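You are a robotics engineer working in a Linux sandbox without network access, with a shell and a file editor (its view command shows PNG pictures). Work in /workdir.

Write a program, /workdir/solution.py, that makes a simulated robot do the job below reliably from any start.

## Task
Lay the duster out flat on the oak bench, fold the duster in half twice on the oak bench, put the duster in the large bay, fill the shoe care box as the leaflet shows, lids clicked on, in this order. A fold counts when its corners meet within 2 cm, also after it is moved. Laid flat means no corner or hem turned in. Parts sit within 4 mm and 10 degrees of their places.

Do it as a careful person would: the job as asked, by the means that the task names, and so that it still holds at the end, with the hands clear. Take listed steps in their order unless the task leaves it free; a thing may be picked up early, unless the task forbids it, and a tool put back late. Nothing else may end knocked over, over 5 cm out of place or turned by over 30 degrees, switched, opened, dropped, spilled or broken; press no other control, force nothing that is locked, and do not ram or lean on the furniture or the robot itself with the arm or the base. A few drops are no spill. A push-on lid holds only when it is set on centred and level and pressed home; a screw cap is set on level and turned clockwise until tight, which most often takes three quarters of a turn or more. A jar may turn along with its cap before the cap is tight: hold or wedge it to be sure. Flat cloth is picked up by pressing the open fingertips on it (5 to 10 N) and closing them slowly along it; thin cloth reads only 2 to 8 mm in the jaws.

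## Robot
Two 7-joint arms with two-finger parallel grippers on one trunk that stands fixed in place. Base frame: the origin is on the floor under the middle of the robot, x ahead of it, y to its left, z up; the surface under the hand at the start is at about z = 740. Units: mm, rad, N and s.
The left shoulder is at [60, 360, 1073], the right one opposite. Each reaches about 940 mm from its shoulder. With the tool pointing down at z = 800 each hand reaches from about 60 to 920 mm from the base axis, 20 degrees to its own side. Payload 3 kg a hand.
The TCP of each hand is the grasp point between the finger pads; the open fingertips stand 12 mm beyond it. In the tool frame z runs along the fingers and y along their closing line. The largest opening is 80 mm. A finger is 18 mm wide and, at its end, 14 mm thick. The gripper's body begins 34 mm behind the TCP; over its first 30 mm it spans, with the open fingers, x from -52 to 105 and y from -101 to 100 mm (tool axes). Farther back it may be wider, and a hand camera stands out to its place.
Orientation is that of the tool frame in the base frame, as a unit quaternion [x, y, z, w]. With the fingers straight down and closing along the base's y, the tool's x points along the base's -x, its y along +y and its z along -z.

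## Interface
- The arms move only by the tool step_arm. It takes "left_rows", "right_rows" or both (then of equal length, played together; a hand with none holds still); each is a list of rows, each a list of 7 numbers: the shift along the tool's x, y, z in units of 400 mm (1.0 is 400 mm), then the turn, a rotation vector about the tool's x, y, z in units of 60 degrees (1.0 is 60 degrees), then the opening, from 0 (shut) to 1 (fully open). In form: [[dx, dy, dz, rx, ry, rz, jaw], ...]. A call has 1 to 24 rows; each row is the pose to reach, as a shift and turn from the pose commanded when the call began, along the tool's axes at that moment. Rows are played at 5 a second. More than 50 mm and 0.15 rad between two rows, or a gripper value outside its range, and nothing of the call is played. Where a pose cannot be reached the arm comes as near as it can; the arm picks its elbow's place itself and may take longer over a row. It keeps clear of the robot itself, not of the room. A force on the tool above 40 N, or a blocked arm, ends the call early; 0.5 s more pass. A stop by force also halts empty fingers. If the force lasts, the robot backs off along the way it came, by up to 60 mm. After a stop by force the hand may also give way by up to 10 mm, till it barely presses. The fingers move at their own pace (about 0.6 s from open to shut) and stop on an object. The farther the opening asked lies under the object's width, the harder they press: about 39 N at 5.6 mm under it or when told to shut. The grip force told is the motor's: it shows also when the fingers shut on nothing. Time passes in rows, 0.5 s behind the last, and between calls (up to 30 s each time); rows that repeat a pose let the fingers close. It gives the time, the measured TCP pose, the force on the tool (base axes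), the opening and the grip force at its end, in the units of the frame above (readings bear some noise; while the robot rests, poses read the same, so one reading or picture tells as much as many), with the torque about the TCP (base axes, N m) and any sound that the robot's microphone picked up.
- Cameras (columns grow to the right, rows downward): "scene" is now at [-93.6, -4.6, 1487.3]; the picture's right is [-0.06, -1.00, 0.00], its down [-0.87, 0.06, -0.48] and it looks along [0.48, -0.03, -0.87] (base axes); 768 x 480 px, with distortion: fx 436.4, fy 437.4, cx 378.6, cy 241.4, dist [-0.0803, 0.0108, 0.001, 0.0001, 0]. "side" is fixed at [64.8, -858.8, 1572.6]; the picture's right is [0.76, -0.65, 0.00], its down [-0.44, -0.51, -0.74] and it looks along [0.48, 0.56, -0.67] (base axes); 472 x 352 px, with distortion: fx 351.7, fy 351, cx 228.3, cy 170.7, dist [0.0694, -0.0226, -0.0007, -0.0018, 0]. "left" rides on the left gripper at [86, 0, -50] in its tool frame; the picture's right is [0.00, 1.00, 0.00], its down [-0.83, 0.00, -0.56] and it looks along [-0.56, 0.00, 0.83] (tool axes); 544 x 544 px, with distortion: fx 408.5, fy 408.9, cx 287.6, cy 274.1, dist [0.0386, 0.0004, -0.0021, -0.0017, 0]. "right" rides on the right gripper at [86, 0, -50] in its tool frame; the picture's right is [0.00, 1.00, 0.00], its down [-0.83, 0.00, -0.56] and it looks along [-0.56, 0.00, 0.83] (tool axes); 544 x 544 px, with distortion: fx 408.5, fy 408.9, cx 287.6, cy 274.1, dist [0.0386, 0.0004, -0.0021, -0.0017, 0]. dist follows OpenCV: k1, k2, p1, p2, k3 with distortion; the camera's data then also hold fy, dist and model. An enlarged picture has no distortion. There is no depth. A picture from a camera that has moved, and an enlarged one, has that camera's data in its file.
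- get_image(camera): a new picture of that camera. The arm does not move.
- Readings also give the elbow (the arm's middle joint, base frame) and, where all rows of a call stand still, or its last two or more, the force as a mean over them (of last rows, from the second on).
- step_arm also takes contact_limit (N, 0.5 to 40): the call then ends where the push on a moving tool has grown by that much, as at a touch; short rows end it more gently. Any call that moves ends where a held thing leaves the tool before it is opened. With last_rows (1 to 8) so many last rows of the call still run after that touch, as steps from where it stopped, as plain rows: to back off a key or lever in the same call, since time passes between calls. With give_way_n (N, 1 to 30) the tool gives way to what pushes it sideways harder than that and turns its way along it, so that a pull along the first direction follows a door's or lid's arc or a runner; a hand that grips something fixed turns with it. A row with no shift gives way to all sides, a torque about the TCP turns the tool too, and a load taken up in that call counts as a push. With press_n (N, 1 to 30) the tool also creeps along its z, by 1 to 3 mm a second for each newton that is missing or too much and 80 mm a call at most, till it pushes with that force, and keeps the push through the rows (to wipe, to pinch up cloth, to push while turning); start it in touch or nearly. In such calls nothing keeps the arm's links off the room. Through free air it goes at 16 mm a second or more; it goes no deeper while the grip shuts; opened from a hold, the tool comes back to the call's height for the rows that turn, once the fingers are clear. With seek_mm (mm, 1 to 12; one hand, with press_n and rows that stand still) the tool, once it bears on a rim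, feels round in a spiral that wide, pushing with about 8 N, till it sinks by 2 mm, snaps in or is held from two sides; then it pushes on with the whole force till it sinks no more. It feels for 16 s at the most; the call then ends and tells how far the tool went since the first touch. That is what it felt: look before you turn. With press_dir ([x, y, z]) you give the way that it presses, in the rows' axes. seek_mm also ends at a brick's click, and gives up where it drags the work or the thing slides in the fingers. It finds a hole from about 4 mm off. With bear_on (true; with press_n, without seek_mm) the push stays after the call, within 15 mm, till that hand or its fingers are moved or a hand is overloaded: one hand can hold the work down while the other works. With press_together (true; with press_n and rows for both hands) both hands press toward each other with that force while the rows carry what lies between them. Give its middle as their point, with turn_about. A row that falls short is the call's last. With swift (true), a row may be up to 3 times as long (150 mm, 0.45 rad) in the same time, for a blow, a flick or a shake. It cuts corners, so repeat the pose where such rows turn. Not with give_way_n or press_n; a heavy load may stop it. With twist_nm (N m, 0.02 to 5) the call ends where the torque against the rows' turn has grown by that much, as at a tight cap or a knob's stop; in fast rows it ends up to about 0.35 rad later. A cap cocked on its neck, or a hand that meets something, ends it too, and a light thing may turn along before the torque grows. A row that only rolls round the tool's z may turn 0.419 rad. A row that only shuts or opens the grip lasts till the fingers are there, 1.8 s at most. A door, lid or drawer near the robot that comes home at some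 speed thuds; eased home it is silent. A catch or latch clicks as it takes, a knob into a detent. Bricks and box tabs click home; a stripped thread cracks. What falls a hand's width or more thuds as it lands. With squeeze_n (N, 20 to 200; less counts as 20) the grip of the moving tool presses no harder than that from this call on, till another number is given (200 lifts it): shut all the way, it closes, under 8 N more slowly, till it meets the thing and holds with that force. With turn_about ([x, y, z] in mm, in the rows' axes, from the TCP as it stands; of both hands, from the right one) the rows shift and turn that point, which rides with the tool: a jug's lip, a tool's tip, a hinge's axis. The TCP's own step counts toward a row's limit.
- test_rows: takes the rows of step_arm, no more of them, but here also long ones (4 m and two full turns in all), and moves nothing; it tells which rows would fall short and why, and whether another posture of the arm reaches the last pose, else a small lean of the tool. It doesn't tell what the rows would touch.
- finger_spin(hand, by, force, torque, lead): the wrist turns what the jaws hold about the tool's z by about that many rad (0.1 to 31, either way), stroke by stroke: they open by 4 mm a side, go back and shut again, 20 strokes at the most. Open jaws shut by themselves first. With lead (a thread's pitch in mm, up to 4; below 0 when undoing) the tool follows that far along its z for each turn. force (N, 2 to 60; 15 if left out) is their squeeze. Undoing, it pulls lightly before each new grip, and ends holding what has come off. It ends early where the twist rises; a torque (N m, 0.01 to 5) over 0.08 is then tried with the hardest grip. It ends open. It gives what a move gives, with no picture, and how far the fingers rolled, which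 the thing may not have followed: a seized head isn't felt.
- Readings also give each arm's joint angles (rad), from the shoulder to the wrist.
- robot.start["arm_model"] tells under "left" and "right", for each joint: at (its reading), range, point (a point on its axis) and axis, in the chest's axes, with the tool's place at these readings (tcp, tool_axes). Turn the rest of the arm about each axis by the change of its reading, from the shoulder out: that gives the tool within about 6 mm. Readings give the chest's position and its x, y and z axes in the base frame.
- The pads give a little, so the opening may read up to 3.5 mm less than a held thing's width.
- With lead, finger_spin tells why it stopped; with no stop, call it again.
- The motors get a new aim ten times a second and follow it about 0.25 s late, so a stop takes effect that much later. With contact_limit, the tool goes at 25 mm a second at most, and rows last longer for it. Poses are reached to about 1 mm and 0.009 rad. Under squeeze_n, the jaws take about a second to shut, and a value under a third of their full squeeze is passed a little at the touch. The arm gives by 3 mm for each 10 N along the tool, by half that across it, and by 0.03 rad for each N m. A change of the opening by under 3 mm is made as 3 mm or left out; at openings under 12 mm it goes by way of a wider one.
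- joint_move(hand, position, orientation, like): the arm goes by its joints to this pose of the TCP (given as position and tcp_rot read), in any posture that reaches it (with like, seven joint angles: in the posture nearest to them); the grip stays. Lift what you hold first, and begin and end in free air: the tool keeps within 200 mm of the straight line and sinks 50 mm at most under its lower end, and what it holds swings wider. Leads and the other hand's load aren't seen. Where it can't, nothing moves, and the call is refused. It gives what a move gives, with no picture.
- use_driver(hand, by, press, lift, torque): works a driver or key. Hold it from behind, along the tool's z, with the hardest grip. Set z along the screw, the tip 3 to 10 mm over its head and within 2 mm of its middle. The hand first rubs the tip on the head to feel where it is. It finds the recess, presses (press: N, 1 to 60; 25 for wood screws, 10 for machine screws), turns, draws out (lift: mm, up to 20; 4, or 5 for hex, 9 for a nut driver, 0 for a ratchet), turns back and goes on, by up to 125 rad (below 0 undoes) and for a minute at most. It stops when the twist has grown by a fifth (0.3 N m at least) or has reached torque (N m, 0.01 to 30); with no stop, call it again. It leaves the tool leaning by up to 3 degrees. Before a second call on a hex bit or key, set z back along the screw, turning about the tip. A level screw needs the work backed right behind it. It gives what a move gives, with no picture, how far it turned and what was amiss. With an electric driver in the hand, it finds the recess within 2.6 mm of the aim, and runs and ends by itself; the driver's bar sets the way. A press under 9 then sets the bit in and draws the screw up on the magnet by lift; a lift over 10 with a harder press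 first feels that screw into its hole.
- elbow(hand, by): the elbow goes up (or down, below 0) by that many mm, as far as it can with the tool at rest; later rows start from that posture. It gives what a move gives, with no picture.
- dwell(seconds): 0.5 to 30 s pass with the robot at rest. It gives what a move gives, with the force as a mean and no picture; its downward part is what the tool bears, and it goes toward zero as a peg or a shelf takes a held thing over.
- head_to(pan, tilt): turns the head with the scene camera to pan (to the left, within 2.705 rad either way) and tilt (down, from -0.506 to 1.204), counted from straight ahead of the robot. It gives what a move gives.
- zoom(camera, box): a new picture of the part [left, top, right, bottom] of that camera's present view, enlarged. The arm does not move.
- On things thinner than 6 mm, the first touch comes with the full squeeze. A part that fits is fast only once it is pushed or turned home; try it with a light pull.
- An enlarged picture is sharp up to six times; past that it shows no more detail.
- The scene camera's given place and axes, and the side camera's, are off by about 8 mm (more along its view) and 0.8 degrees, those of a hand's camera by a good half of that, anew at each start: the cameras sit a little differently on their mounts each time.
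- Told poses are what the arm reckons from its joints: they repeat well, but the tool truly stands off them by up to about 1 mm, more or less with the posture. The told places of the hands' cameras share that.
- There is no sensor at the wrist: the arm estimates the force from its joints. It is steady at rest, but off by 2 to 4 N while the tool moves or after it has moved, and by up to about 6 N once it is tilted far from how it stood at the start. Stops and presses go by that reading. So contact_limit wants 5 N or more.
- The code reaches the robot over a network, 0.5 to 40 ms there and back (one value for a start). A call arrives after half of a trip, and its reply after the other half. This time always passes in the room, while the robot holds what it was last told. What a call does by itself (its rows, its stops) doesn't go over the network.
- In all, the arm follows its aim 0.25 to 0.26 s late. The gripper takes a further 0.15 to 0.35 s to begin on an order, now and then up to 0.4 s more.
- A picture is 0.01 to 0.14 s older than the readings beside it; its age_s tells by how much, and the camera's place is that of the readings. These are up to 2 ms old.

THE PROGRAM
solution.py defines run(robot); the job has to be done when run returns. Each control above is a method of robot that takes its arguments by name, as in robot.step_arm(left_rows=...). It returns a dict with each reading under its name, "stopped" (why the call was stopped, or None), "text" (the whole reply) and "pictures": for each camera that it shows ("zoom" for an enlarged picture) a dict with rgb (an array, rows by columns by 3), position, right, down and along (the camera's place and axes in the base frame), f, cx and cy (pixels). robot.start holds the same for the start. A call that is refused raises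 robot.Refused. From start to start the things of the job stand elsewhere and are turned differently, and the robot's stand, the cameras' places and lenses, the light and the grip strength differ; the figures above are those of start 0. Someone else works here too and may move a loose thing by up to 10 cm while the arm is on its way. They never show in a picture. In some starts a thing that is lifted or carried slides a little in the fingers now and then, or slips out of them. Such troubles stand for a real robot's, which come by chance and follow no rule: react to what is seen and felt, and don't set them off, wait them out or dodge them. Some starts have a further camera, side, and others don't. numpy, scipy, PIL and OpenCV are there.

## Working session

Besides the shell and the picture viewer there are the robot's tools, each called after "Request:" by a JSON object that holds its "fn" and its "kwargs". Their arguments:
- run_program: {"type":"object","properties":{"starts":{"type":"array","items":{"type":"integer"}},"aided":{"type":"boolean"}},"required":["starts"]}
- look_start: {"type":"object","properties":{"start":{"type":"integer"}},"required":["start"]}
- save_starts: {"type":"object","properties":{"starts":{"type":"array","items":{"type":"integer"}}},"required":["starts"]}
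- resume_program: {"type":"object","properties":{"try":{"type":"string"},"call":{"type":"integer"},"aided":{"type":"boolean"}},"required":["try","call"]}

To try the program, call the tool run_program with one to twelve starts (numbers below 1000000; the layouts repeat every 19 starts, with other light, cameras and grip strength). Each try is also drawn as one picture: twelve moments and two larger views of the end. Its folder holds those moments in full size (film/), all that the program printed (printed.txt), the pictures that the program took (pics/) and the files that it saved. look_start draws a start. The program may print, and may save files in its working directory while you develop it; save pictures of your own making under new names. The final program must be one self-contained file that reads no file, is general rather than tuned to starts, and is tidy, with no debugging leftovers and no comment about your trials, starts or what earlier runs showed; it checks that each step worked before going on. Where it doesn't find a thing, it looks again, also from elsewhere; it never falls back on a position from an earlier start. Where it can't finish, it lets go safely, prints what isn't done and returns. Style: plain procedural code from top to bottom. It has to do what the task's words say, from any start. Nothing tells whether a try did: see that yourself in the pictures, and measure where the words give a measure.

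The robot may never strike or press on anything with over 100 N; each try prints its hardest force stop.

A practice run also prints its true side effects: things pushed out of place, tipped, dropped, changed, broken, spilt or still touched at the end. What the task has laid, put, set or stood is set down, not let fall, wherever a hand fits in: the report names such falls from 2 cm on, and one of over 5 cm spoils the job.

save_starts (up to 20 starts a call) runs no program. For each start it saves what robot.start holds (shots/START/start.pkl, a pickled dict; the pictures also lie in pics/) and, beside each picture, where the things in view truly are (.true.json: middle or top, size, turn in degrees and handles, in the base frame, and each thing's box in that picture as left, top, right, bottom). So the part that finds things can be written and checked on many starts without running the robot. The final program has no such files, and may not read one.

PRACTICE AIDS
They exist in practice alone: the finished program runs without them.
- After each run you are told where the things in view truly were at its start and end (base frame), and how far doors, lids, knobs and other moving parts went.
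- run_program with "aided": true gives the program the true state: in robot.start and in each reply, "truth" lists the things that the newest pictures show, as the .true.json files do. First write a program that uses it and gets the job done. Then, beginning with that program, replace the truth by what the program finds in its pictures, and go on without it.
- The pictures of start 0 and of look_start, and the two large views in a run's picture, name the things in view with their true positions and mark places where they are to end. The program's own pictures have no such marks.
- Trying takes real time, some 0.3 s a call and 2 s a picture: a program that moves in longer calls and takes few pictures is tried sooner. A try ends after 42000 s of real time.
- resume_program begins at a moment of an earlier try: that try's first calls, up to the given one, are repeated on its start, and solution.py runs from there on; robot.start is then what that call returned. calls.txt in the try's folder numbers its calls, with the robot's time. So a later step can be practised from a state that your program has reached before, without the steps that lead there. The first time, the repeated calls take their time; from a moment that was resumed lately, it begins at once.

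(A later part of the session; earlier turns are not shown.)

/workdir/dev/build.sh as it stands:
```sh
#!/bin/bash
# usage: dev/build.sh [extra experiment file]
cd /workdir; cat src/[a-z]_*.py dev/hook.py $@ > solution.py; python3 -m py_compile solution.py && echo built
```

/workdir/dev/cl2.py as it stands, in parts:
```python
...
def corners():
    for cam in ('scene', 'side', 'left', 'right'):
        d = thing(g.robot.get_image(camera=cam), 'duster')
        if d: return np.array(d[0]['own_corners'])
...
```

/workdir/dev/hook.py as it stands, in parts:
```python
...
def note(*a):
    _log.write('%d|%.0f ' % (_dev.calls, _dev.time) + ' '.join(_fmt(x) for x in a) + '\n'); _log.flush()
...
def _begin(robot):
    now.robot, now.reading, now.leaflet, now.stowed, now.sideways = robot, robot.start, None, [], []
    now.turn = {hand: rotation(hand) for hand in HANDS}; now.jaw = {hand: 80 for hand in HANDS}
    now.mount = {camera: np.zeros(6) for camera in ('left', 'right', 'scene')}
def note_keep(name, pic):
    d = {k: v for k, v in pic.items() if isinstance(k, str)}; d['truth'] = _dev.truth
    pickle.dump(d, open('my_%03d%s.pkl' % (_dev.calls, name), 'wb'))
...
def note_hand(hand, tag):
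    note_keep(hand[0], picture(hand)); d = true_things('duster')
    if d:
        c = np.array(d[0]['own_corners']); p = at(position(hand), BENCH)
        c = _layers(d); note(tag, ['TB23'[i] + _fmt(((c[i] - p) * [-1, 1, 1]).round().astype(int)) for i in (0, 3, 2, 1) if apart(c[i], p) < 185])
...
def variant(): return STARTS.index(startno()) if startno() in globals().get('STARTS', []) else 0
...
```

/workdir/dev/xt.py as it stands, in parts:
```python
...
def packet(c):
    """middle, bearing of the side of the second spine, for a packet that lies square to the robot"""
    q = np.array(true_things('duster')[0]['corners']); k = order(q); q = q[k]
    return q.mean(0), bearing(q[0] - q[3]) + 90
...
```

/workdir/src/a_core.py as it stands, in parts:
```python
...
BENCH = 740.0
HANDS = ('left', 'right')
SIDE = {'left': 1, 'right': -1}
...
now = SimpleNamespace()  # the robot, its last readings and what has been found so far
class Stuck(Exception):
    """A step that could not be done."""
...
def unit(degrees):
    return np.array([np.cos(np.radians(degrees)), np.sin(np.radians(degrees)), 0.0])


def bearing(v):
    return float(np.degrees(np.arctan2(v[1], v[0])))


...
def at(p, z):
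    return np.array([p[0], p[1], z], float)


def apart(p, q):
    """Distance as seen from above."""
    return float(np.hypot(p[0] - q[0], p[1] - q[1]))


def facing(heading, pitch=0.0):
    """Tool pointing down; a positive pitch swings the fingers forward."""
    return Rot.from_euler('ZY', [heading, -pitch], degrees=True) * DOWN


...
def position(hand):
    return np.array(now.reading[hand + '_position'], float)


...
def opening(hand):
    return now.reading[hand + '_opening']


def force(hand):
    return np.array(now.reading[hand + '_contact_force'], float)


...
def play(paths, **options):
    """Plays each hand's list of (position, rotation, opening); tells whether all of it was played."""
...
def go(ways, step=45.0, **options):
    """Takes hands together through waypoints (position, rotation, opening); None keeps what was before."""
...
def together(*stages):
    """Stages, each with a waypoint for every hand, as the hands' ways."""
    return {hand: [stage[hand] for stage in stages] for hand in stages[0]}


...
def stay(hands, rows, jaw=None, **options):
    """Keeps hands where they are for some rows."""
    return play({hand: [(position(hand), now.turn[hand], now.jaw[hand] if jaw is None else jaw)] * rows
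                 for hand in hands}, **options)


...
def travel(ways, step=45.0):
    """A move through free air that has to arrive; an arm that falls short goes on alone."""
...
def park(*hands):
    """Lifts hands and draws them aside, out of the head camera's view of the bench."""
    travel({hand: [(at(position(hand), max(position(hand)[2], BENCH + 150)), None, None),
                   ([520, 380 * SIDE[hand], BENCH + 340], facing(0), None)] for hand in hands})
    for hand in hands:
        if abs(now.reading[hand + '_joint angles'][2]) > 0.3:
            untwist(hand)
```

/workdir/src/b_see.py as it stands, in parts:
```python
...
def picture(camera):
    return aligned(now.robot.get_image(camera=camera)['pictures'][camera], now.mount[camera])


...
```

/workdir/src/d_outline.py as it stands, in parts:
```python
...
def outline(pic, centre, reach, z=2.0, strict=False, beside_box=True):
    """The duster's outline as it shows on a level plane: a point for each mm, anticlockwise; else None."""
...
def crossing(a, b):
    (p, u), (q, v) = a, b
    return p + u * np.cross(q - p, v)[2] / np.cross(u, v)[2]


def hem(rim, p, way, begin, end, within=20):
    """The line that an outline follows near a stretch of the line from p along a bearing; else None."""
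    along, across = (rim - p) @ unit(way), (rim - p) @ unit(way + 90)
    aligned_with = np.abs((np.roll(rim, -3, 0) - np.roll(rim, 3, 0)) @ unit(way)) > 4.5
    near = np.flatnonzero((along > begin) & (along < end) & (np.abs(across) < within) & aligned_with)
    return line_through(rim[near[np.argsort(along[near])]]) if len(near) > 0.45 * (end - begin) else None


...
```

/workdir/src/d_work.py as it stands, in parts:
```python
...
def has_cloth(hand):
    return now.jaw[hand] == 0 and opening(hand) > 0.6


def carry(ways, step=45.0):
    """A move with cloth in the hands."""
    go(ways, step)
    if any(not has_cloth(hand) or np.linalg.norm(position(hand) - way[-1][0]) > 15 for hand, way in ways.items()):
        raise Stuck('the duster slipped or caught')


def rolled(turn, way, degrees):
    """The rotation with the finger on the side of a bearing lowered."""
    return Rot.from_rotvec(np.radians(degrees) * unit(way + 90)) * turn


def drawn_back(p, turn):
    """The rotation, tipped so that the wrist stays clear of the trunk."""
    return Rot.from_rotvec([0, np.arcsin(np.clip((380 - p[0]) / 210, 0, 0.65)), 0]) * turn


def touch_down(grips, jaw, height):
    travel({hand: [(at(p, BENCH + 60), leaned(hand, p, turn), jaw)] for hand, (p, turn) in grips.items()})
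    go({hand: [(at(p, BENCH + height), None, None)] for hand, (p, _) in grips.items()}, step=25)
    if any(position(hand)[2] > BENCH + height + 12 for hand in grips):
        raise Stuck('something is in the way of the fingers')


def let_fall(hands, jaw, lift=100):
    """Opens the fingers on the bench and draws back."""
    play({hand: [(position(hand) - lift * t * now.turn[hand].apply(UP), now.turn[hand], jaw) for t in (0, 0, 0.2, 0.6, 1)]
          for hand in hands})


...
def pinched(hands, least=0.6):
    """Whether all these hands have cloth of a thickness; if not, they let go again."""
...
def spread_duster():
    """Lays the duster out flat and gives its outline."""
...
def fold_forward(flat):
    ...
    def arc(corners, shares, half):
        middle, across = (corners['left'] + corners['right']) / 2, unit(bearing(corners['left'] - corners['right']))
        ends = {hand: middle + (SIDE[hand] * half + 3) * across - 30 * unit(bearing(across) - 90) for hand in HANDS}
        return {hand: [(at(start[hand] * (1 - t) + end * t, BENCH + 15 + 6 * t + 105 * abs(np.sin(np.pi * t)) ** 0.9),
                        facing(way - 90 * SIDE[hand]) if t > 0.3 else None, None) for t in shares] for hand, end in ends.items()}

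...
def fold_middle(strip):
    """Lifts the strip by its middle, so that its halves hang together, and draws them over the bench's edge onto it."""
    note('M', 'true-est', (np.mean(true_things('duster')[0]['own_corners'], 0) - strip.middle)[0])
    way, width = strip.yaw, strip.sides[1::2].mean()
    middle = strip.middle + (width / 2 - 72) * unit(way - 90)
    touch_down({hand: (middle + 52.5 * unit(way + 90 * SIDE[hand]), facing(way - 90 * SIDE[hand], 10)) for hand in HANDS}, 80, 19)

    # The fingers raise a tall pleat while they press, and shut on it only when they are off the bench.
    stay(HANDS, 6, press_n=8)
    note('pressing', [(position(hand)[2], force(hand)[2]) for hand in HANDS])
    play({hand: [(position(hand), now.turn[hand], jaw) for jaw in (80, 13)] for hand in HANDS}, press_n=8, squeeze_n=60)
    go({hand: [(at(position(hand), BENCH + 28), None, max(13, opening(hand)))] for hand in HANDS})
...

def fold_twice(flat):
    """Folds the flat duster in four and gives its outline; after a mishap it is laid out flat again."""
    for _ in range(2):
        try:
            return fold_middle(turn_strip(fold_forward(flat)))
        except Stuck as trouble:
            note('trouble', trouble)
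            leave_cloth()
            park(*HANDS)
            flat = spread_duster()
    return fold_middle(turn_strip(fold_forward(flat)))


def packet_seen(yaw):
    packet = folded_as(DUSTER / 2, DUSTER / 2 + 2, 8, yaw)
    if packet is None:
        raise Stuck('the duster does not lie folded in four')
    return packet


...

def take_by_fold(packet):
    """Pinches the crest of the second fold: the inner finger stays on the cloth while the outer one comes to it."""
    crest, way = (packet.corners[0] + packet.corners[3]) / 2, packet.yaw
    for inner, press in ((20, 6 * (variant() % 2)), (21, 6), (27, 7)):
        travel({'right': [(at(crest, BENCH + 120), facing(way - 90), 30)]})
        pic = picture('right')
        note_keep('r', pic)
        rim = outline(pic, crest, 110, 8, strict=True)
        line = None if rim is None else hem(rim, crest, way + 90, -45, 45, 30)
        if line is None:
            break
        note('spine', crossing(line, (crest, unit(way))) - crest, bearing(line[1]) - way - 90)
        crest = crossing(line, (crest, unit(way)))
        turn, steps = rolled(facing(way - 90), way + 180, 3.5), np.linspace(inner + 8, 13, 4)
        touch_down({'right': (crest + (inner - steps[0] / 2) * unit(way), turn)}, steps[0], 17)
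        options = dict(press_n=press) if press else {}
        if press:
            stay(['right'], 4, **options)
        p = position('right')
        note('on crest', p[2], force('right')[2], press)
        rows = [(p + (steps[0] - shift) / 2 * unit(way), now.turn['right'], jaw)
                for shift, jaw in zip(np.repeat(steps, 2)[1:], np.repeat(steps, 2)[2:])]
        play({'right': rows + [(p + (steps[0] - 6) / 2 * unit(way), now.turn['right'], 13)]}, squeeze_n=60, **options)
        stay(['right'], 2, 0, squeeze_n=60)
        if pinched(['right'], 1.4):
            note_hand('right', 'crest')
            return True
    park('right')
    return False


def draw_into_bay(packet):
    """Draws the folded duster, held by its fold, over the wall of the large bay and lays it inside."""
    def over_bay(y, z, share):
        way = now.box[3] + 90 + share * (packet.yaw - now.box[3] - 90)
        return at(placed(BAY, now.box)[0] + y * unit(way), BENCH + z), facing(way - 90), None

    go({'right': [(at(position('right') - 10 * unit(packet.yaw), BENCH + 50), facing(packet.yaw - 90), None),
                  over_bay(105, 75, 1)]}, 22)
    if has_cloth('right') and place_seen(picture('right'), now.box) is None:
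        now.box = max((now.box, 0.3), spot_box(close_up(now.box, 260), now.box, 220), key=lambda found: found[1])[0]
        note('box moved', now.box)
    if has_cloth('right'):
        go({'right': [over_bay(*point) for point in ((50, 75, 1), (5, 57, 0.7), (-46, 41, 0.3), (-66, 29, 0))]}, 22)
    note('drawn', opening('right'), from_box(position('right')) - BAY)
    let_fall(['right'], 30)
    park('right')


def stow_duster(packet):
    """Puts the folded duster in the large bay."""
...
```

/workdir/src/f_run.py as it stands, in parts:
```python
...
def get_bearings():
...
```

```bash
cd /workdir; cp src/d_work.py dev/d_work_068.py.txt; python3 - <<'E'
s = open('src/d_work.py').read()
a = s.index("    way, width = strip.yaw, strip.sides[1::2].mean()")
b = s.index("def fold_twice")
s = s[:a] + '''    way, width, v = strip.yaw, strip.sides[1::2].mean(), variant() % 3
    half, pitch = (45, 17) if v == 1 else (52.5, 10)
    middle = strip.middle + (width / 2 - 19.5 - half) * unit(way - 90)
    touch_down({hand: (middle + half * unit(way + 90 * SIDE[hand]), facing(way - 90 * SIDE[hand], pitch)) for hand in HANDS}, 80, 19)

    # The fingers raise a tall pleat while they press, and shut on it only when they are off the bench.
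    stay(HANDS, 6, press_n=8)
    note('pressing', [(position(hand)[2], force(hand)[2]) for hand in HANDS])
    play({hand: [(position(hand), now.turn[hand], jaw) for jaw in (80, 13)] for hand in HANDS}, press_n=8, squeeze_n=60)
    go({hand: [(at(position(hand), BENCH + 28), None, max(13, opening(hand)))] for hand in HANDS})
    stay(HANDS, 2, 0, squeeze_n=60)
    if not pinched(HANDS):
        raise Stuck("the duster's middle could not be picked up")
    half = apart(position('left'), position('right')) / 2
    x, y, _ = (position('left') + position('right')) / 2

    def held_at(x, y, z, way=0.0, hands=HANDS):
        return {hand: (p, drawn_back(p, facing(way - 90 * SIDE[hand], pitch)), None)
                for hand in hands for p in [at([x, y, 0] + half * unit(way + 90 * SIDE[hand]), BENCH + z)]}

    lane = max(y, -75)
    carry(together(held_at(x, y, 90, way), held_at(x, y, 175, way), held_at(now.edge - 28, lane, 175)), 25)
    note_hand('right', 'hang'); note([opening(hand) for hand in HANDS])
    if v < 2:
        carry(together(*(held_at(now.edge + x, lane, z) for x, z in ((-28, 95), (0, 75), (40, 50)))), 18)
        let_fall(['right'], 30, 70)
        note_hand('right', 'single')
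        carry(together(*(held_at(now.edge + x, lane, z, 0, ['left']) for x, z in ((100, 50), (185, 42), (220, 28)))), 18)
        let_fall(['left'], 36)
    else:
        way = ((-28, 95), (0, 78), (60, 65), (185, 45), (220, 21))
        carry(together(*(held_at(now.edge + x, lane, z) for x, z in way)), 18)
        note_hand('right', 'landed')
        stay(HANDS, 2, 15)
        go({hand: [(position(hand) + [0, half, 0], None, None)] for hand in HANDS}, step=14)
        stay(['right'], 2, 0, squeeze_n=60)
        note('regrip', opening('right'))
        go({'left': [(position('left') + [0, 60, 80], None, 80)]})
        park('left')
        if has_cloth('right'):
            lane += half
            carry(together(*(held_at(now.edge + x, lane, z, 0, ['right']) for x, z in ((205, 70), (140, 140), (100, 170), (-28, 170)))), 25)
            note_hand('right', 'hang2')
            way = ((-28, 95), (0, 75), (40, 55), (100, 50), (185, 42), (220, 28))
            carry(together(*(held_at(now.edge + x, lane, z, 0, ['right']) for x, z in way)), 18)
            lane -= half
        let_fall(['right'], 36)
    go({hand: [(position(hand) + [0, 30 * SIDE[hand], 40], None, 80)] for hand in HANDS})
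    park(*HANDS)
    now.duster = np.array([now.edge + 175, lane, BENCH])
    return packet_seen(180)


''' + s[b:]
s = s.replace("(SIDE[hand] * half + 3) * across - 30 * unit", "(SIDE[hand] * half + 1.5) * across - 29.5 * unit")
a = s.index("def take_by_fold")
b = s.index("def draw_into_bay")
s = s[:a] + '''def take_by_fold(packet):
    """Pinches the crest of the second fold: the inner finger stays on the cloth while the outer one comes to it."""
    crest, way = (packet.corners[0] + packet.corners[3]) / 2, packet.yaw
    for inner, deeper in ((20, None), (None, 0), (None, 3), (None, 6)):
        travel({'right': [(at(crest, BENCH + 120), facing(way - 90), 30)]})
        pic = picture('right')
        note_keep('r', pic)
        rim = outline(pic, crest, 110, 8, strict=True)
        line = None if rim is None else hem(rim, crest, way + 90, -45, 45, 30)
        if line is None:
            break
        note('spine', crossing(line, (crest, unit(way))) - crest, bearing(line[1]) - way - 90)
        crest = crossing(line, (crest, unit(way)))
        turn = rolled(facing(way - 90), way + 180, 3.5)
        if inner:
            steps = np.linspace(inner + 8, 13, 4)
            touch_down({'right': (crest + (inner - steps[0] / 2) * unit(way), turn)}, steps[0], 17.5)
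            p = position('right')
            note('on crest', p[2], force('right')[2])
            rows = [(p + (steps[0] - shift) / 2 * unit(way), now.turn['right'], jaw)
                    for shift, jaw in zip(np.repeat(steps, 2)[1:], np.repeat(steps, 2)[2:])]
            play({'right': rows + [(p + (steps[0] - 6) / 2 * unit(way), now.turn['right'], 13)]}, squeeze_n=60)
        else:
            touch_down({'right': (crest + (8 + deeper) * unit(way), turn)}, 30 + 2 * deeper, 20 - deeper * 0.7)
        stay(['right'], 2, 0, squeeze_n=60)
        if pinched(['right'], 1.4):
            note_hand('right', 'crest')
            return True
    park('right')
    return False


''' + s[b:]
s = s.replace("    for _ in range(2):\n        try:\n            return fold_middle", "    for _ in range(0):\n        try:\n            return fold_middle")
open('src/d_work.py', 'w').write(s)
E
cat > dev/y1.py <<'E'
STARTS = [494, 495, 496, 497, 498, 499, 500, 501, 503, 505, 506, 509]
def main(robot):
    try:
        _begin(robot); get_bearings(); stow_duster(fold_twice(spread_duster()))
    except Stuck as e: note('PRINT Stopped', e)
E
dev/build.sh dev/y1.py; N=8 P=0.0 timeout 300 python3 dev/stub.py 049_start133 494 495 496 2>&1 | tail -8 | cut -c1-200
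```

```text
built
111|153 spine [0.00,0.00,0.00] 0.00
113|155 on crest 757.5 0.00
115|158 pinched [[right,[505.1,-242.6,757.5],2.5]]
117|158 crest [T[56,169,1],3[1,116,17],2[103,107,6]]
119|160 place 118 score 0.36 moved [-0.50,0.06,0.00,-0.12] true-est [0.07,1.4]
120|163 drawn 2.5 [0.00,-66.0,21.0]
127|168 END real 17.5
```

Request:
{"fn": "run_program", "kwargs": {"starts": [494,495,496,497,498,499,500,501,503,505,506,509], "aided": true}}

```text
start 494: the program ran to its end; ended at 214 s after 145 calls; force stops 0; side effects: none; picture: runs/069_start494/film.png
truly, at the start (base frame, mm): duster middle [439.0, -38.0, 758.0], its own corners [[504.0, -127.0, 757.0], [449.0, -74.0, 741.0], [364.0, -21.0, 741.0], [402.0, -136.0, 746.0]], 27% lying open; oak bench top [645.0, -62.0, 740.0], turned -90.0 degrees; large bay top [488.0, -406.0, 748.0], turned -96.0 degrees; shoe care box middle [550.0, -412.0, 758.0], turned -96.0 degrees; polish tin middle [471.0, 247.0, 755.0], turned -94.0 degrees; polish tin middle [482.0, 397.0, 755.0], turned -94.0 degrees; polish tin middle [476.0, 322.0, 755.0], turned -94.0 degrees; polish dauber middle [692.0, 326.0, 790.0], turned -94.0 degrees; polish dauber middle [697.0, 386.0, 790.0], turned -94.0 degrees; shining brush middle [631.0, 270.0, 763.0], turned -94.0 degrees; polish lid middle [561.0, 316.0, 750.0], turned -94.0 degrees; polish lid middle [555.0, 241.0, 750.0], turned -94.0 degrees; polish lid middle [567.0, 390.0, 750.0], turned -94.0 degrees; polish tray middle [576.0, 315.0, 756.0], turned -94.0 degrees; shoe care leaflet middle [775.0, -62.0, 873.0], turned -90.0 degrees
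truly, at the end (base frame, mm): duster middle [488.0, -410.0, 752.0], its own corners [[424.0, -335.0, 752.0], [429.0, -333.0, 749.0], [429.0, -335.0, 754.0], [433.0, -333.0, 754.0]], 25% lying open; oak bench top [645.0, -62.0, 740.0], turned -90.0 degrees; large bay top [488.0, -406.0, 748.0], turned -96.0 degrees; shoe care box middle [550.0, -412.0, 758.0], turned -96.0 degrees; polish tin middle [471.0, 247.0, 755.0], turned -94.0 degrees; polish tin middle [482.0, 397.0, 755.0], turned -94.0 degrees; polish tin middle [476.0, 322.0, 755.0], turned -94.0 degrees; polish dauber middle [692.0, 326.0, 790.0], turned -94.0 degrees; polish dauber middle [697.0, 386.0, 790.0], turned -94.0 degrees; shining brush middle [631.0, 270.0, 763.0], turned -94.0 degrees; polish lid middle [561.0, 316.0, 750.0], turned -94.0 degrees; polish lid middle [555.0, 241.0, 750.0], turned -94.0 degrees; polish lid middle [567.0, 390.0, 750.0], turned -94.0 degrees; polish tray middle [576.0, 315.0, 756.0], turned -94.0 degrees; yellow t-shirt middle [742.0, 549.0, 772.0], its own corners (two of the hem, then the upper outer ends) [[821.0, 553.0, 741.0], [749.0, 545.0, 741.0], [693.0, 648.0, 741.0], [796.0, 472.0, 741.0]], the middle of its top edge [658.0, 572.0, 745.0], 20% lying open

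start 495: the program ran to its end; ended at 237 s after 152 calls; force stops 0; side effects: none; picture: runs/069_start495/film.png
truly, at the start (base frame, mm): duster middle [539.0, -138.0, 758.0], its own corners [[604.0, -227.0, 757.0], [549.0, -174.0, 741.0], [464.0, -121.0, 741.0], [502.0, -236.0, 746.0]], 27% lying open; oak bench top [745.0, -162.0, 740.0], turned -90.0 degrees; large bay top [546.0, -499.0, 748.0], turned -82.0 degrees; shoe care box middle [608.0, -490.0, 758.0], turned -82.0 degrees; polish tin middle [563.0, 116.0, 755.0], turned -91.0 degrees; polish tin middle [564.0, 266.0, 755.0], turned -91.0 degrees; polish tin middle [564.0, 191.0, 755.0], turned -91.0 degrees; polish dauber middle [779.0, 209.0, 790.0], turned -91.0 degrees; polish dauber middle [779.0, 269.0, 790.0], turned -91.0 degrees; shining brush middle [721.0, 149.0, 763.0], turned -91.0 degrees; polish lid middle [649.0, 190.0, 750.0], turned -91.0 degrees; polish lid middle [648.0, 115.0, 750.0], turned -91.0 degrees; polish lid middle [649.0, 265.0, 750.0], turned -91.0 degrees; polish tray middle [664.0, 190.0, 756.0], turned -91.0 degrees
truly, at the end (base frame, mm): duster middle [539.0, -495.0, 753.0], its own corners [[462.0, -428.0, 751.0], [486.0, -429.0, 749.0], [455.0, -448.0, 751.0], [458.0, -430.0, 751.0]], 26% lying open; oak bench top [745.0, -162.0, 740.0], turned -90.0 degrees; large bay top [546.0, -499.0, 748.0], turned -82.0 degrees; shoe care box middle [608.0, -490.0, 758.0], turned -82.0 degrees; polish tin middle [563.0, 116.0, 755.0], turned -91.0 degrees; polish tin middle [564.0, 266.0, 755.0], turned -91.0 degrees; polish tin middle [564.0, 191.0, 755.0], turned -91.0 degrees; polish dauber middle [779.0, 209.0, 790.0], turned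 -91.0 degrees; polish dauber middle [779.0, 269.0, 790.0], turned -91.0 degrees; shining brush middle [721.0, 149.0, 763.0], turned -91.0 degrees; polish lid middle [649.0, 190.0, 750.0], turned -91.0 degrees; polish lid middle [648.0, 115.0, 750.0], turned -91.0 degrees; polish lid middle [649.0, 265.0, 750.0], turned -91.0 degrees; polish tray middle [664.0, 190.0, 756.0], turned -91.0 degrees

start 496: the program ran to its end; ended at 240 s after 152 calls; force stops 0; side effects: none; picture: runs/069_start496/film.png
truly, at the start (base frame, mm): duster middle [539.0, 62.0, 758.0], its own corners [[604.0, -27.0, 757.0], [549.0, 26.0, 741.0], [464.0, 79.0, 741.0], [502.0, -36.0, 746.0]], 27% lying open; oak bench top [745.0, 38.0, 740.0], turned -90.0 degrees; large bay top [617.0, -260.0, 748.0], turned -98.0 degrees; shoe care box middle [679.0, -268.0, 758.0], turned -98.0 degrees; polish tin middle [560.0, 293.0, 755.0], turned -90.0 degrees; polish tin middle [560.0, 443.0, 755.0], turned -90.0 degrees; polish tin middle [560.0, 368.0, 755.0], turned -90.0 degrees; polish dauber middle [775.0, 388.0, 790.0], turned -90.0 degrees; polish dauber middle [775.0, 448.0, 790.0], turned -90.0 degrees; shining brush middle [718.0, 328.0, 763.0], turned -90.0 degrees; polish lid middle [645.0, 368.0, 750.0], turned -90.0 degrees; polish lid middle [645.0, 293.0, 750.0], turned -90.0 degrees; polish lid middle [645.0, 443.0, 750.0], turned -90.0 degrees; polish tray middle [660.0, 368.0, 756.0], turned -90.0 degrees; shoe care leaflet middle [875.0, 38.0, 873.0], turned -90.0 degrees
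truly, at the end (base frame, mm): duster middle [627.0, -265.0, 753.0], its own corners [[557.0, -189.0, 749.0], [575.0, -186.0, 749.0], [578.0, -185.0, 754.0], [587.0, -181.0, 750.0]], 27% lying open; oak bench top [745.0, 38.0, 740.0], turned -90.0 degrees; large bay top [617.0, -260.0, 748.0], turned -98.0 degrees; shoe care box middle [679.0, -268.0, 758.0], turned -98.0 degrees; polish tin middle [560.0, 293.0, 755.0], turned -90.0 degrees; polish tin middle [560.0, 443.0, 755.0], turned -90.0 degrees; polish tin middle [560.0, 368.0, 755.0], turned -90.0 degrees; polish dauber middle [775.0, 388.0, 790.0], turned -90.0 degrees; polish dauber middle [775.0, 448.0, 790.0], turned -90.0 degrees; shining brush middle [718.0, 328.0, 763.0], turned -90.0 degrees; polish lid middle [645.0, 368.0, 750.0], turned -90.0 degrees; polish lid middle [645.0, 293.0, 750.0], turned -90.0 degrees; polish lid middle [645.0, 443.0, 750.0], turned -90.0 degrees; polish tray middle [660.0, 368.0, 756.0], turned -90.0 degrees

start 497: the program ran to its end; ended at 206 s after 144 calls; force stops 0; side effects: none; picture: runs/069_start497/film.png
truly, at the start (base frame, mm): duster middle [539.0, -38.0, 758.0], its own corners [[604.0, -127.0, 757.0], [549.0, -74.0, 741.0], [464.0, -21.0, 741.0], [502.0, -136.0, 746.0]], 27% lying open; oak bench top [745.0, -62.0, 740.0], turned -90.0 degrees; large bay top [568.0, -354.0, 748.0], turned -105.0 degrees; shoe care box middle [629.0, -370.0, 758.0], turned -105.0 degrees; polish tin middle [574.0, 218.0, 755.0], turned -91.0 degrees; polish tin middle [576.0, 368.0, 755.0], turned -91.0 degrees; polish tin middle [575.0, 293.0, 755.0], turned -91.0 degrees; polish dauber middle [790.0, 310.0, 790.0], turned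 -91.0 degrees; polish dauber middle [791.0, 370.0, 790.0], turned -91.0 degrees; shining brush middle [733.0, 251.0, 763.0], turned -91.0 degrees; polish lid middle [660.0, 292.0, 750.0], turned -91.0 degrees; polish lid middle [659.0, 217.0, 750.0], turned -91.0 degrees; polish lid middle [661.0, 367.0, 750.0], turned -91.0 degrees; polish tray middle [675.0, 292.0, 756.0], turned -91.0 degrees; shoe care leaflet middle [875.0, -62.0, 873.0], turned -90.0 degrees
truly, at the end (base frame, mm): duster middle [574.0, -358.0, 752.0], its own corners [[525.0, -273.0, 752.0], [523.0, -276.0, 749.0], [525.0, -273.0, 753.0], [529.0, -273.0, 753.0]], 26% lying open; oak bench top [745.0, -62.0, 740.0], turned -90.0 degrees; large bay top [568.0, -354.0, 748.0], turned -105.0 degrees; shoe care box middle [629.0, -370.0, 758.0], turned -105.0 degrees; polish tin middle [574.0, 218.0, 755.0], turned -91.0 degrees; polish tin middle [576.0, 368.0, 755.0], turned -91.0 degrees; polish tin middle [575.0, 293.0, 755.0], turned -91.0 degrees; polish dauber middle [790.0, 310.0, 790.0], turned -91.0 degrees; polish dauber middle [791.0, 370.0, 790.0], turned -91.0 degrees; shining brush middle [733.0, 251.0, 763.0], turned -91.0 degrees; polish lid middle [660.0, 292.0, 750.0], turned -91.0 degrees; polish lid middle [659.0, 217.0, 750.0], turned -91.0 degrees; polish lid middle [661.0, 367.0, 750.0], turned -91.0 degrees; polish tray middle [675.0, 292.0, 756.0], turned -91.0 degrees

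start 498: the program ran to its end; ended at 208 s after 142 calls; force stops 0; side effects: none; picture: runs/069_start498/film.png
truly, at the start (base frame, mm): duster middle [489.0, 12.0, 758.0], its own corners [[554.0, -77.0, 757.0], [499.0, -24.0, 741.0], [414.0, 29.0, 741.0], [452.0, -86.0, 746.0]], 27% lying open; oak bench top [695.0, -12.0, 740.0], turned -90.0 degrees; large bay top [537.0, -342.0, 748.0], turned -97.0 degrees; shoe care box middle [599.0, -350.0, 758.0], turned -97.0 degrees; polish tin middle [510.0, 244.0, 755.0], turned -90.0 degrees; polish tin middle [510.0, 394.0, 755.0], turned -90.0 degrees; polish tin middle [510.0, 319.0, 755.0], turned -90.0 degrees; polish dauber middle [725.0, 339.0, 790.0], turned -90.0 degrees; polish dauber middle [725.0, 399.0, 790.0], turned -90.0 degrees; shining brush middle [668.0, 279.0, 763.0], turned -90.0 degrees; polish lid middle [595.0, 319.0, 750.0], turned -90.0 degrees; polish lid middle [595.0, 244.0, 750.0], turned -90.0 degrees; polish lid middle [595.0, 394.0, 750.0], turned -90.0 degrees; polish tray middle [610.0, 319.0, 756.0], turned -90.0 degrees; shoe care leaflet middle [825.0, -12.0, 873.0], turned -90.0 degrees
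truly, at the end (base frame, mm): duster middle [536.0, -346.0, 752.0], its own corners [[477.0, -269.0, 753.0], [474.0, -275.0, 749.0], [470.0, -273.0, 752.0], [471.0, -272.0, 750.0]], 27% lying open; oak bench top [695.0, -12.0, 740.0], turned -90.0 degrees; large bay top [537.0, -342.0, 748.0], turned -97.0 degrees; shoe care box middle [599.0, -350.0, 758.0], turned -97.0 degrees; polish tin middle [510.0, 244.0, 755.0], turned -90.0 degrees; polish tin middle [510.0, 394.0, 755.0], turned -90.0 degrees; polish tin middle [510.0, 319.0, 755.0], turned -90.0 degrees; polish dauber middle [725.0, 339.0, 790.0], turned -90.0 degrees; polish dauber middle [725.0, 399.0, 790.0], turned -90.0 degrees; shining brush middle [668.0, 279.0, 763.0], turned -90.0 degrees; polish lid middle [595.0, 319.0, 750.0], turned -90.0 degrees; polish lid middle [595.0, 244.0, 750.0], turned -90.0 degrees; polish lid middle [595.0, 394.0, 750.0], turned -90.0 degrees; polish tray middle [610.0, 319.0, 756.0], turned -90.0 degrees

start 499: the program ran to its end; ended at 229 s after 147 calls; force stops 0; side effects: none; picture: runs/069_start499/film.png
truly, at the start (base frame, mm): duster middle [489.0, 62.0, 758.0], its own corners [[554.0, -27.0, 757.0], [499.0, 26.0, 741.0], [414.0, 79.0, 741.0], [452.0, -36.0, 746.0]], 27% lying open; oak bench top [695.0, 38.0, 740.0], turned -90.0 degrees; large bay top [540.0, -303.0, 748.0], turned -97.0 degrees; shoe care box middle [602.0, -311.0, 758.0], turned -97.0 degrees; polish tin middle [507.0, 316.0, 755.0], turned -95.0 degrees; polish tin middle [520.0, 466.0, 755.0], turned -95.0 degrees; polish tin middle [513.0, 391.0, 755.0], turned -95.0 degrees; polish dauber middle [729.0, 392.0, 790.0], turned -95.0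 degrees; polish dauber middle [734.0, 452.0, 790.0], turned -95.0 degrees; shining brush middle [667.0, 338.0, 763.0], turned -95.0 degrees; polish lid middle [598.0, 384.0, 750.0], turned -95.0 degrees; polish lid middle [591.0, 309.0, 750.0], turned -95.0 degrees; polish lid middle [605.0, 458.0, 750.0], turned -95.0 degrees; polish tray middle [613.0, 382.0, 756.0], turned -95.0 degrees; shoe care leaflet middle [825.0, 38.0, 873.0], turned -90.0 degrees
truly, at the end (base frame, mm): duster middle [543.0, -306.0, 752.0], its own corners [[485.0, -227.0, 751.0], [488.0, -229.0, 749.0], [485.0, -226.0, 753.0], [487.0, -226.0, 752.0]], 26% lying open; oak bench top [695.0, 38.0, 740.0], turned -90.0 degrees; large bay top [540.0, -303.0, 748.0], turned -97.0 degrees; shoe care box middle [602.0, -311.0, 758.0], turned -97.0 degrees; polish tin middle [507.0, 316.0, 755.0], turned -95.0 degrees; polish tin middle [520.0, 466.0, 755.0], turned -95.0 degrees; polish tin middle [513.0, 391.0, 755.0], turned -95.0 degrees; polish dauber middle [729.0, 392.0, 790.0], turned -95.0 degrees; polish dauber middle [734.0, 452.0, 790.0], turned -95.0 degrees; shining brush middle [667.0, 338.0, 763.0], turned -95.0 degrees; polish lid middle [598.0, 384.0, 750.0], turned -95.0 degrees; polish lid middle [591.0, 309.0, 750.0], turned -95.0 degrees; polish lid middle [605.0, 458.0, 750.0], turned -95.0 degrees; polish tray middle [613.0, 382.0, 756.0], turned -95.0 degrees

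start 500: the program ran to its end; ended at 235 s after 164 calls; force stops 0; side effects: none; picture: runs/069_start500/film.png
truly, at the start (base frame, mm): duster middle [439.0, 12.0, 758.0], its own corners [[504.0, -77.0, 757.0], [449.0, -24.0, 741.0], [364.0, 29.0, 741.0], [402.0, -86.0, 746.0]], 27% lying open; oak bench top [645.0, -12.0, 740.0], turned -90.0 degrees; large bay top [481.0, -314.0, 748.0], turned -121.0 degrees; shoe care box middle [535.0, -346.0, 758.0], turned -121.0 degrees; polish tin middle [474.0, 269.0, 755.0], turned -90.0 degrees; polish tin middle [473.0, 419.0, 755.0], turned -90.0 degrees; polish tin middle [473.0, 344.0, 755.0], turned -90.0 degrees; polish dauber middle [688.0, 365.0, 790.0], turned -90.0 degrees; polish dauber middle [688.0, 425.0, 790.0], turned -90.0 degrees; shining brush middle [632.0, 305.0, 763.0], turned -90.0 degrees; polish lid middle [558.0, 344.0, 750.0], turned -90.0 degrees; polish lid middle [559.0, 269.0, 750.0], turned -90.0 degrees; polish lid middle [558.0, 419.0, 750.0], turned -90.0 degrees; polish tray middle [573.0, 344.0, 756.0], turned -90.0 degrees; shoe care leaflet middle [775.0, -12.0, 873.0], turned -90.0 degrees
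truly, at the end (base frame, mm): duster middle [481.0, -323.0, 752.0], its own corners [[460.0, -226.0, 752.0], [464.0, -227.0, 749.0], [418.0, -250.0, 749.0], [466.0, -228.0, 755.0]], 28% lying open; oak bench top [645.0, -12.0, 740.0], turned -90.0 degrees; large bay top [481.0, -314.0, 748.0], turned -121.0 degrees; shoe care box middle [535.0, -346.0, 758.0], turned -121.0 degrees; polish tin middle [474.0, 269.0, 755.0], turned -90.0 degrees; polish tin middle [473.0, 419.0, 755.0], turned -90.0 degrees; polish tin middle [473.0, 344.0, 755.0], turned -90.0 degrees; polish dauber middle [688.0, 365.0, 790.0], turned -90.0 degrees; polish dauber middle [688.0, 425.0, 790.0], turned -90.0 degrees; shining brush middle [632.0, 305.0, 763.0], turned -90.0 degrees; polish lid middle [558.0, 344.0, 750.0], turned -90.0 degrees; polish lid middle [559.0, 269.0, 750.0], turned -90.0 degrees; polish lid middle [558.0, 419.0, 750.0], turned -90.0 degrees; polish tray middle [573.0, 344.0, 756.0], turned -90.0 degrees; yellow t-shirt middle [742.0, 599.0, 772.0], its own corners (two of the hem, then the upper outer ends) [[821.0, 603.0, 741.0], [749.0, 595.0, 741.0], [693.0, 697.0, 741.0], [797.0, 522.0, 741.0]], the middle of its top edge [658.0, 621.0, 745.0], 20% lying open

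start 501: the program ran to its end; ended at 143 s after 99 calls; force stops 0; side effects: none; picture: runs/069_start501/film.png
truly, at the start (base frame, mm): duster middle [439.0, -38.0, 758.0], its own corners [[504.0, -127.0, 757.0], [449.0, -74.0, 741.0], [364.0, -21.0, 741.0], [402.0, -136.0, 746.0]], 27% lying open; oak bench top [645.0, -62.0, 740.0], turned -90.0 degrees; large bay top [466.0, -317.0, 748.0], turned -117.0 degrees; shoe care box middle [522.0, -345.0, 758.0], turned -117.0 degrees; polish tin middle [493.0, 231.0, 755.0], turned -91.0 degrees; polish tin middle [494.0, 381.0, 755.0], turned -91.0 degrees; polish tin middle [493.0, 306.0, 755.0], turned -91.0 degrees; polish dauber middle [709.0, 324.0, 790.0], turned -91.0 degrees; polish dauber middle [709.0, 384.0, 790.0], turned -91.0 degrees; shining brush middle [651.0, 264.0, 763.0], turned -91.0 degrees; polish lid middle [578.0, 305.0, 750.0], turned -91.0 degrees; polish lid middle [578.0, 230.0, 750.0], turned -91.0 degrees; polish lid middle [579.0, 380.0, 750.0], turned -91.0 degrees; polish tray middle [593.0, 305.0, 756.0], turned -91.0 degrees; shoe care leaflet middle [781.0, -58.0, 873.0], turned -90.0 degrees
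truly, at the end (base frame, mm): duster middle [432.0, 10.0, 742.0], its own corners [[580.0, -58.0, 741.0], [577.0, -52.0, 753.0], [287.0, -62.0, 741.0], [294.0, -64.0, 741.0]], 52% lying open; oak bench top [645.0, -62.0, 740.0], turned -90.0 degrees; large bay top [466.0, -317.0, 748.0], turned -117.0 degrees; shoe care box middle [522.0, -345.0, 758.0], turned -117.0 degrees; polish tin middle [493.0, 231.0, 755.0], turned -91.0 degrees; polish tin middle [494.0, 381.0, 755.0], turned -91.0 degrees; polish tin middle [493.0, 306.0, 755.0], turned -91.0 degrees; polish dauber middle [709.0, 324.0, 790.0], turned -91.0 degrees; polish dauber middle [709.0, 384.0, 790.0], turned -91.0 degrees; shining brush middle [651.0, 264.0, 763.0], turned -91.0 degrees; polish lid middle [578.0, 305.0, 750.0], turned -91.0 degrees; polish lid middle [578.0, 230.0, 750.0], turned -91.0 degrees; polish lid middle [579.0, 380.0, 750.0], turned -91.0 degrees; polish tray middle [593.0, 305.0, 756.0], turned -91.0 degrees; shoe care leaflet middle [781.0, -58.0, 873.0], turned -90.0 degrees

start 503: the program ran to its end; ended at 235 s after 150 calls; force stops 0; side effects: none; picture: runs/069_start503/film.png
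truly, at the start (base frame, mm): duster middle [489.0, 62.0, 758.0], its own corners [[554.0, -27.0, 757.0], [499.0, 26.0, 741.0], [414.0, 79.0, 741.0], [452.0, -36.0, 746.0]], 27% lying open; oak bench top [695.0, 38.0, 740.0], turned -90.0 degrees; large bay top [555.0, -264.0, 748.0], turned -121.0 degrees; shoe care box middle [609.0, -296.0, 758.0], turned -121.0 degrees; polish tin middle [538.0, 334.0, 755.0], turned -93.0 degrees; polish tin middle [546.0, 484.0, 755.0], turned -93.0 degrees; polish tin middle [542.0, 409.0, 755.0], turned -93.0 degrees; polish dauber middle [758.0, 418.0, 790.0], turned -93.0 degrees; polish dauber middle [761.0, 478.0, 790.0], turned -93.0 degrees; shining brush middle [698.0, 361.0, 763.0], turned -93.0 degrees; polish lid middle [627.0, 405.0, 750.0], turned -93.0 degrees; polish lid middle [623.0, 330.0, 750.0], turned -93.0 degrees; polish lid middle [631.0, 480.0, 750.0], turned -93.0 degrees; polish tray middle [642.0, 404.0, 756.0], turned -93.0 degrees; shoe care leaflet middle [835.0, 43.0, 873.0], turned -90.0 degrees
truly, at the end (base frame, mm): duster middle [555.0, -267.0, 752.0], its own corners [[528.0, -172.0, 751.0], [530.0, -176.0, 749.0], [527.0, -172.0, 753.0], [530.0, -172.0, 752.0]], 27% lying open; oak bench top [695.0, 38.0, 740.0], turned -90.0 degrees; large bay top [555.0, -264.0, 748.0], turned -121.0 degrees; shoe care box middle [609.0, -296.0, 758.0], turned -121.0 degrees; polish tin middle [538.0, 334.0, 755.0], turned -93.0 degrees; polish tin middle [546.0, 484.0, 755.0], turned -93.0 degrees; polish tin middle [542.0, 409.0, 755.0], turned -93.0 degrees; polish dauber middle [758.0, 418.0, 790.0], turned -93.0 degrees; polish dauber middle [761.0, 478.0, 790.0], turned -93.0 degrees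; shining brush middle [698.0, 361.0, 763.0], turned -93.0 degrees; polish lid middle [627.0, 405.0, 750.0], turned -93.0 degrees; polish lid middle [623.0, 330.0, 750.0], turned -93.0 degrees; polish lid middle [631.0, 480.0, 750.0], turned -93.0 degrees; polish tray middle [642.0, 404.0, 756.0], turned -93.0 degrees

start 505: the program ran to its end; ended at 225 s after 147 calls; force stops 0; side effects: none; picture: runs/069_start505/film.png
truly, at the start (base frame, mm): duster middle [439.0, -88.0, 758.0], its own corners [[504.0, -177.0, 757.0], [449.0, -124.0, 741.0], [364.0, -71.0, 741.0], [402.0, -186.0, 746.0]], 27% lying open; oak bench top [645.0, -112.0, 740.0], turned -90.0 degrees; large bay top [478.0, -354.0, 748.0], turned -117.0 degrees; shoe care box middle [534.0, -382.0, 758.0], turned -117.0 degrees; polish tin middle [478.0, 170.0, 755.0], turned -87.0 degrees; polish tin middle [470.0, 319.0, 755.0], turned -87.0 degrees; polish tin middle [474.0, 245.0, 755.0], turned -87.0 degrees; polish dauber middle [688.0, 276.0, 790.0], turned -87.0 degrees; polish dauber middle [685.0, 336.0, 790.0], turned -87.0 degrees; shining brush middle [634.0, 213.0, 763.0], turned -87.0 degrees; polish lid middle [559.0, 249.0, 750.0], turned -87.0 degrees; polish lid middle [563.0, 174.0, 750.0], turned -87.0 degrees; polish lid middle [555.0, 324.0, 750.0], turned -87.0 degrees; polish tray middle [574.0, 250.0, 756.0], turned -87.0 degrees; shoe care leaflet middle [775.0, -112.0, 873.0], turned -90.0 degrees
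truly, at the end (base frame, mm): duster middle [483.0, -353.0, 753.0], its own corners [[458.0, -253.0, 750.0], [449.0, -265.0, 749.0], [442.0, -268.0, 751.0], [466.0, -259.0, 753.0]], 27% lying open; oak bench top [645.0, -112.0, 740.0], turned -90.0 degrees; large bay top [478.0, -354.0, 748.0], turned -117.0 degrees; shoe care box middle [534.0, -382.0, 758.0], turned -117.0 degrees; polish tin middle [478.0, 170.0, 755.0], turned -87.0 degrees; polish tin middle [470.0, 319.0, 755.0], turned -87.0 degrees; polish tin middle [474.0, 245.0, 755.0], turned -87.0 degrees; polish dauber middle [688.0, 276.0, 790.0], turned -87.0 degrees; polish dauber middle [685.0, 336.0, 790.0], turned -87.0 degrees; shining brush middle [634.0, 213.0, 763.0], turned -87.0 degrees; polish lid middle [559.0, 249.0, 750.0], turned -87.0 degrees; polish lid middle [563.0, 174.0, 750.0], turned -87.0 degrees; polish lid middle [555.0, 324.0, 750.0], turned -87.0 degrees; polish tray middle [574.0, 250.0, 756.0], turned -87.0 degrees; yellow t-shirt middle [742.0, 499.0, 772.0], its own corners (two of the hem, then the upper outer ends) [[821.0, 503.0, 741.0], [749.0, 495.0, 741.0], [693.0, 598.0, 741.0], [797.0, 422.0, 741.0]], the middle of its top edge [658.0, 522.0, 745.0], 20% lying open

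start 506: the program ran to its end; ended at 227 s after 153 calls; force stops 0; side effects: none; picture: runs/069_start506/film.png
truly, at the start (base frame, mm): duster middle [439.0, -138.0, 758.0], its own corners [[504.0, -227.0, 757.0], [449.0, -174.0, 741.0], [364.0, -121.0, 741.0], [402.0, -236.0, 746.0]], 27% lying open; oak bench top [645.0, -162.0, 740.0], turned -90.0 degrees; large bay top [458.0, -450.0, 748.0], turned -115.0 degrees; shoe care box middle [515.0, -476.0, 758.0], turned -115.0 degrees; polish tin middle [458.0, 122.0, 755.0], turned -94.0 degrees; polish tin middle [469.0, 271.0, 755.0], turned -94.0 degrees; polish tin middle [464.0, 197.0, 755.0], turned -94.0 degrees; polish dauber middle [680.0, 200.0, 790.0], turned -94.0 degrees; polish dauber middle [684.0, 260.0, 790.0], turned -94.0 degrees; shining brush middle [618.0, 145.0, 763.0], turned -94.0 degrees; polish lid middle [549.0, 190.0, 750.0], turned -94.0 degrees; polish lid middle [543.0, 115.0, 750.0], turned -94.0 degrees; polish lid middle [554.0, 265.0, 750.0], turned -94.0 degrees; polish tray middle [564.0, 189.0, 756.0], turned -94.0 degrees; shoe care leaflet middle [788.0, -174.0, 873.0], turned -92.0 degrees; yellow t-shirt middle [742.0, 449.0, 772.0], its own corners (two of the hem, then the upper outer ends) [[821.0, 453.0, 741.0], [749.0, 445.0, 741.0], [693.0, 547.0, 741.0], [797.0, 372.0, 741.0]], the middle of its top edge [658.0, 471.0, 745.0], 20% lying open
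truly, at the end (base frame, mm): duster middle [456.0, -447.0, 752.0], its own corners [[427.0, -352.0, 749.0], [434.0, -353.0, 749.0], [392.0, -375.0, 749.0], [429.0, -352.0, 751.0]], 28% lying open; oak bench top [645.0, -162.0, 740.0], turned -90.0 degrees; large bay top [458.0, -450.0, 748.0], turned -115.0 degrees; shoe care box middle [515.0, -476.0, 758.0], turned -115.0 degrees; polish tin middle [458.0, 122.0, 755.0], turned -94.0 degrees; polish tin middle [469.0, 271.0, 755.0], turned -94.0 degrees; polish tin middle [464.0, 197.0, 755.0], turned -94.0 degrees; polish dauber middle [680.0, 200.0, 790.0], turned -94.0 degrees; polish dauber middle [684.0, 260.0, 790.0], turned -94.0 degrees; shining brush middle [618.0, 145.0, 763.0], turned -94.0 degrees; polish lid middle [549.0, 190.0, 750.0], turned -94.0 degrees; polish lid middle [543.0, 115.0, 750.0], turned -94.0 degrees; polish lid middle [554.0, 265.0, 750.0], turned -94.0 degrees; yellow t-shirt middle [742.0, 449.0, 772.0], its own corners (two of the hem, then the upper outer ends) [[821.0, 453.0, 741.0], [749.0, 445.0, 741.0], [693.0, 547.0, 741.0], [797.0, 372.0, 741.0]], the middle of its top edge [658.0, 471.0, 745.0], 20% lying open; polish tray middle [564.0, 189.0, 756.0], turned -94.0 degrees; shoe care leaflet middle [788.0, -174.0, 873.0], turned -92.0 degrees

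start 509: the program ran to its end; ended at 241 s after 150 calls; force stops 0; side effects: none; picture: runs/069_start509/film.png
truly, at the start (base frame, mm): duster middle [589.0, 12.0, 758.0], its own corners [[654.0, -77.0, 757.0], [599.0, -23.0, 741.0], [514.0, 29.0, 741.0], [552.0, -86.0, 746.0]], 27% lying open; oak bench top [795.0, -12.0, 740.0], turned -90.0 degrees; large bay top [605.0, -251.0, 748.0], turned -112.0 degrees; shoe care box middle [664.0, -274.0, 758.0], turned -112.0 degrees; polish tin middle [608.0, 295.0, 755.0], turned -98.0 degrees; polish tin middle [629.0, 443.0, 755.0], turned -98.0 degrees; polish tin middle [619.0, 369.0, 755.0], turned -98.0 degrees; polish dauber middle [835.0, 359.0, 790.0], turned -98.0 degrees; polish dauber middle [843.0, 418.0, 790.0], turned -98.0 degrees; shining brush middle [770.0, 307.0, 763.0], turned -98.0 degrees; polish lid middle [703.0, 357.0, 750.0], turned -98.0 degrees; polish lid middle [692.0, 283.0, 750.0], turned -98.0 degrees; polish lid middle [713.0, 431.0, 750.0], turned -98.0 degrees
truly, at the end (base frame, mm): duster middle [606.0, -253.0, 752.0], its own corners [[571.0, -161.0, 750.0], [584.0, -167.0, 749.0], [566.0, -160.0, 750.0], [567.0, -161.0, 749.0]], 26% lying open; oak bench top [795.0, -12.0, 740.0], turned -90.0 degrees; large bay top [605.0, -251.0, 748.0], turned -112.0 degrees; shoe care box middle [664.0, -274.0, 758.0], turned -112.0 degrees; polish tin middle [608.0, 295.0, 755.0], turned -98.0 degrees; polish tin middle [629.0, 443.0, 755.0], turned -98.0 degrees; polish tin middle [619.0, 369.0, 755.0], turned -98.0 degrees; polish dauber middle [835.0, 359.0, 790.0], turned -98.0 degrees; polish dauber middle [843.0, 418.0, 790.0], turned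 -98.0 degrees; shining brush middle [770.0, 307.0, 763.0], turned -98.0 degrees; polish lid middle [703.0, 357.0, 750.0], turned -98.0 degrees; polish lid middle [692.0, 283.0, 750.0], turned -98.0 degrees; polish lid middle [713.0, 431.0, 750.0], turned -98.0 degrees; polish tray middle [718.0, 355.0, 756.0], turned -98.0 degrees
```

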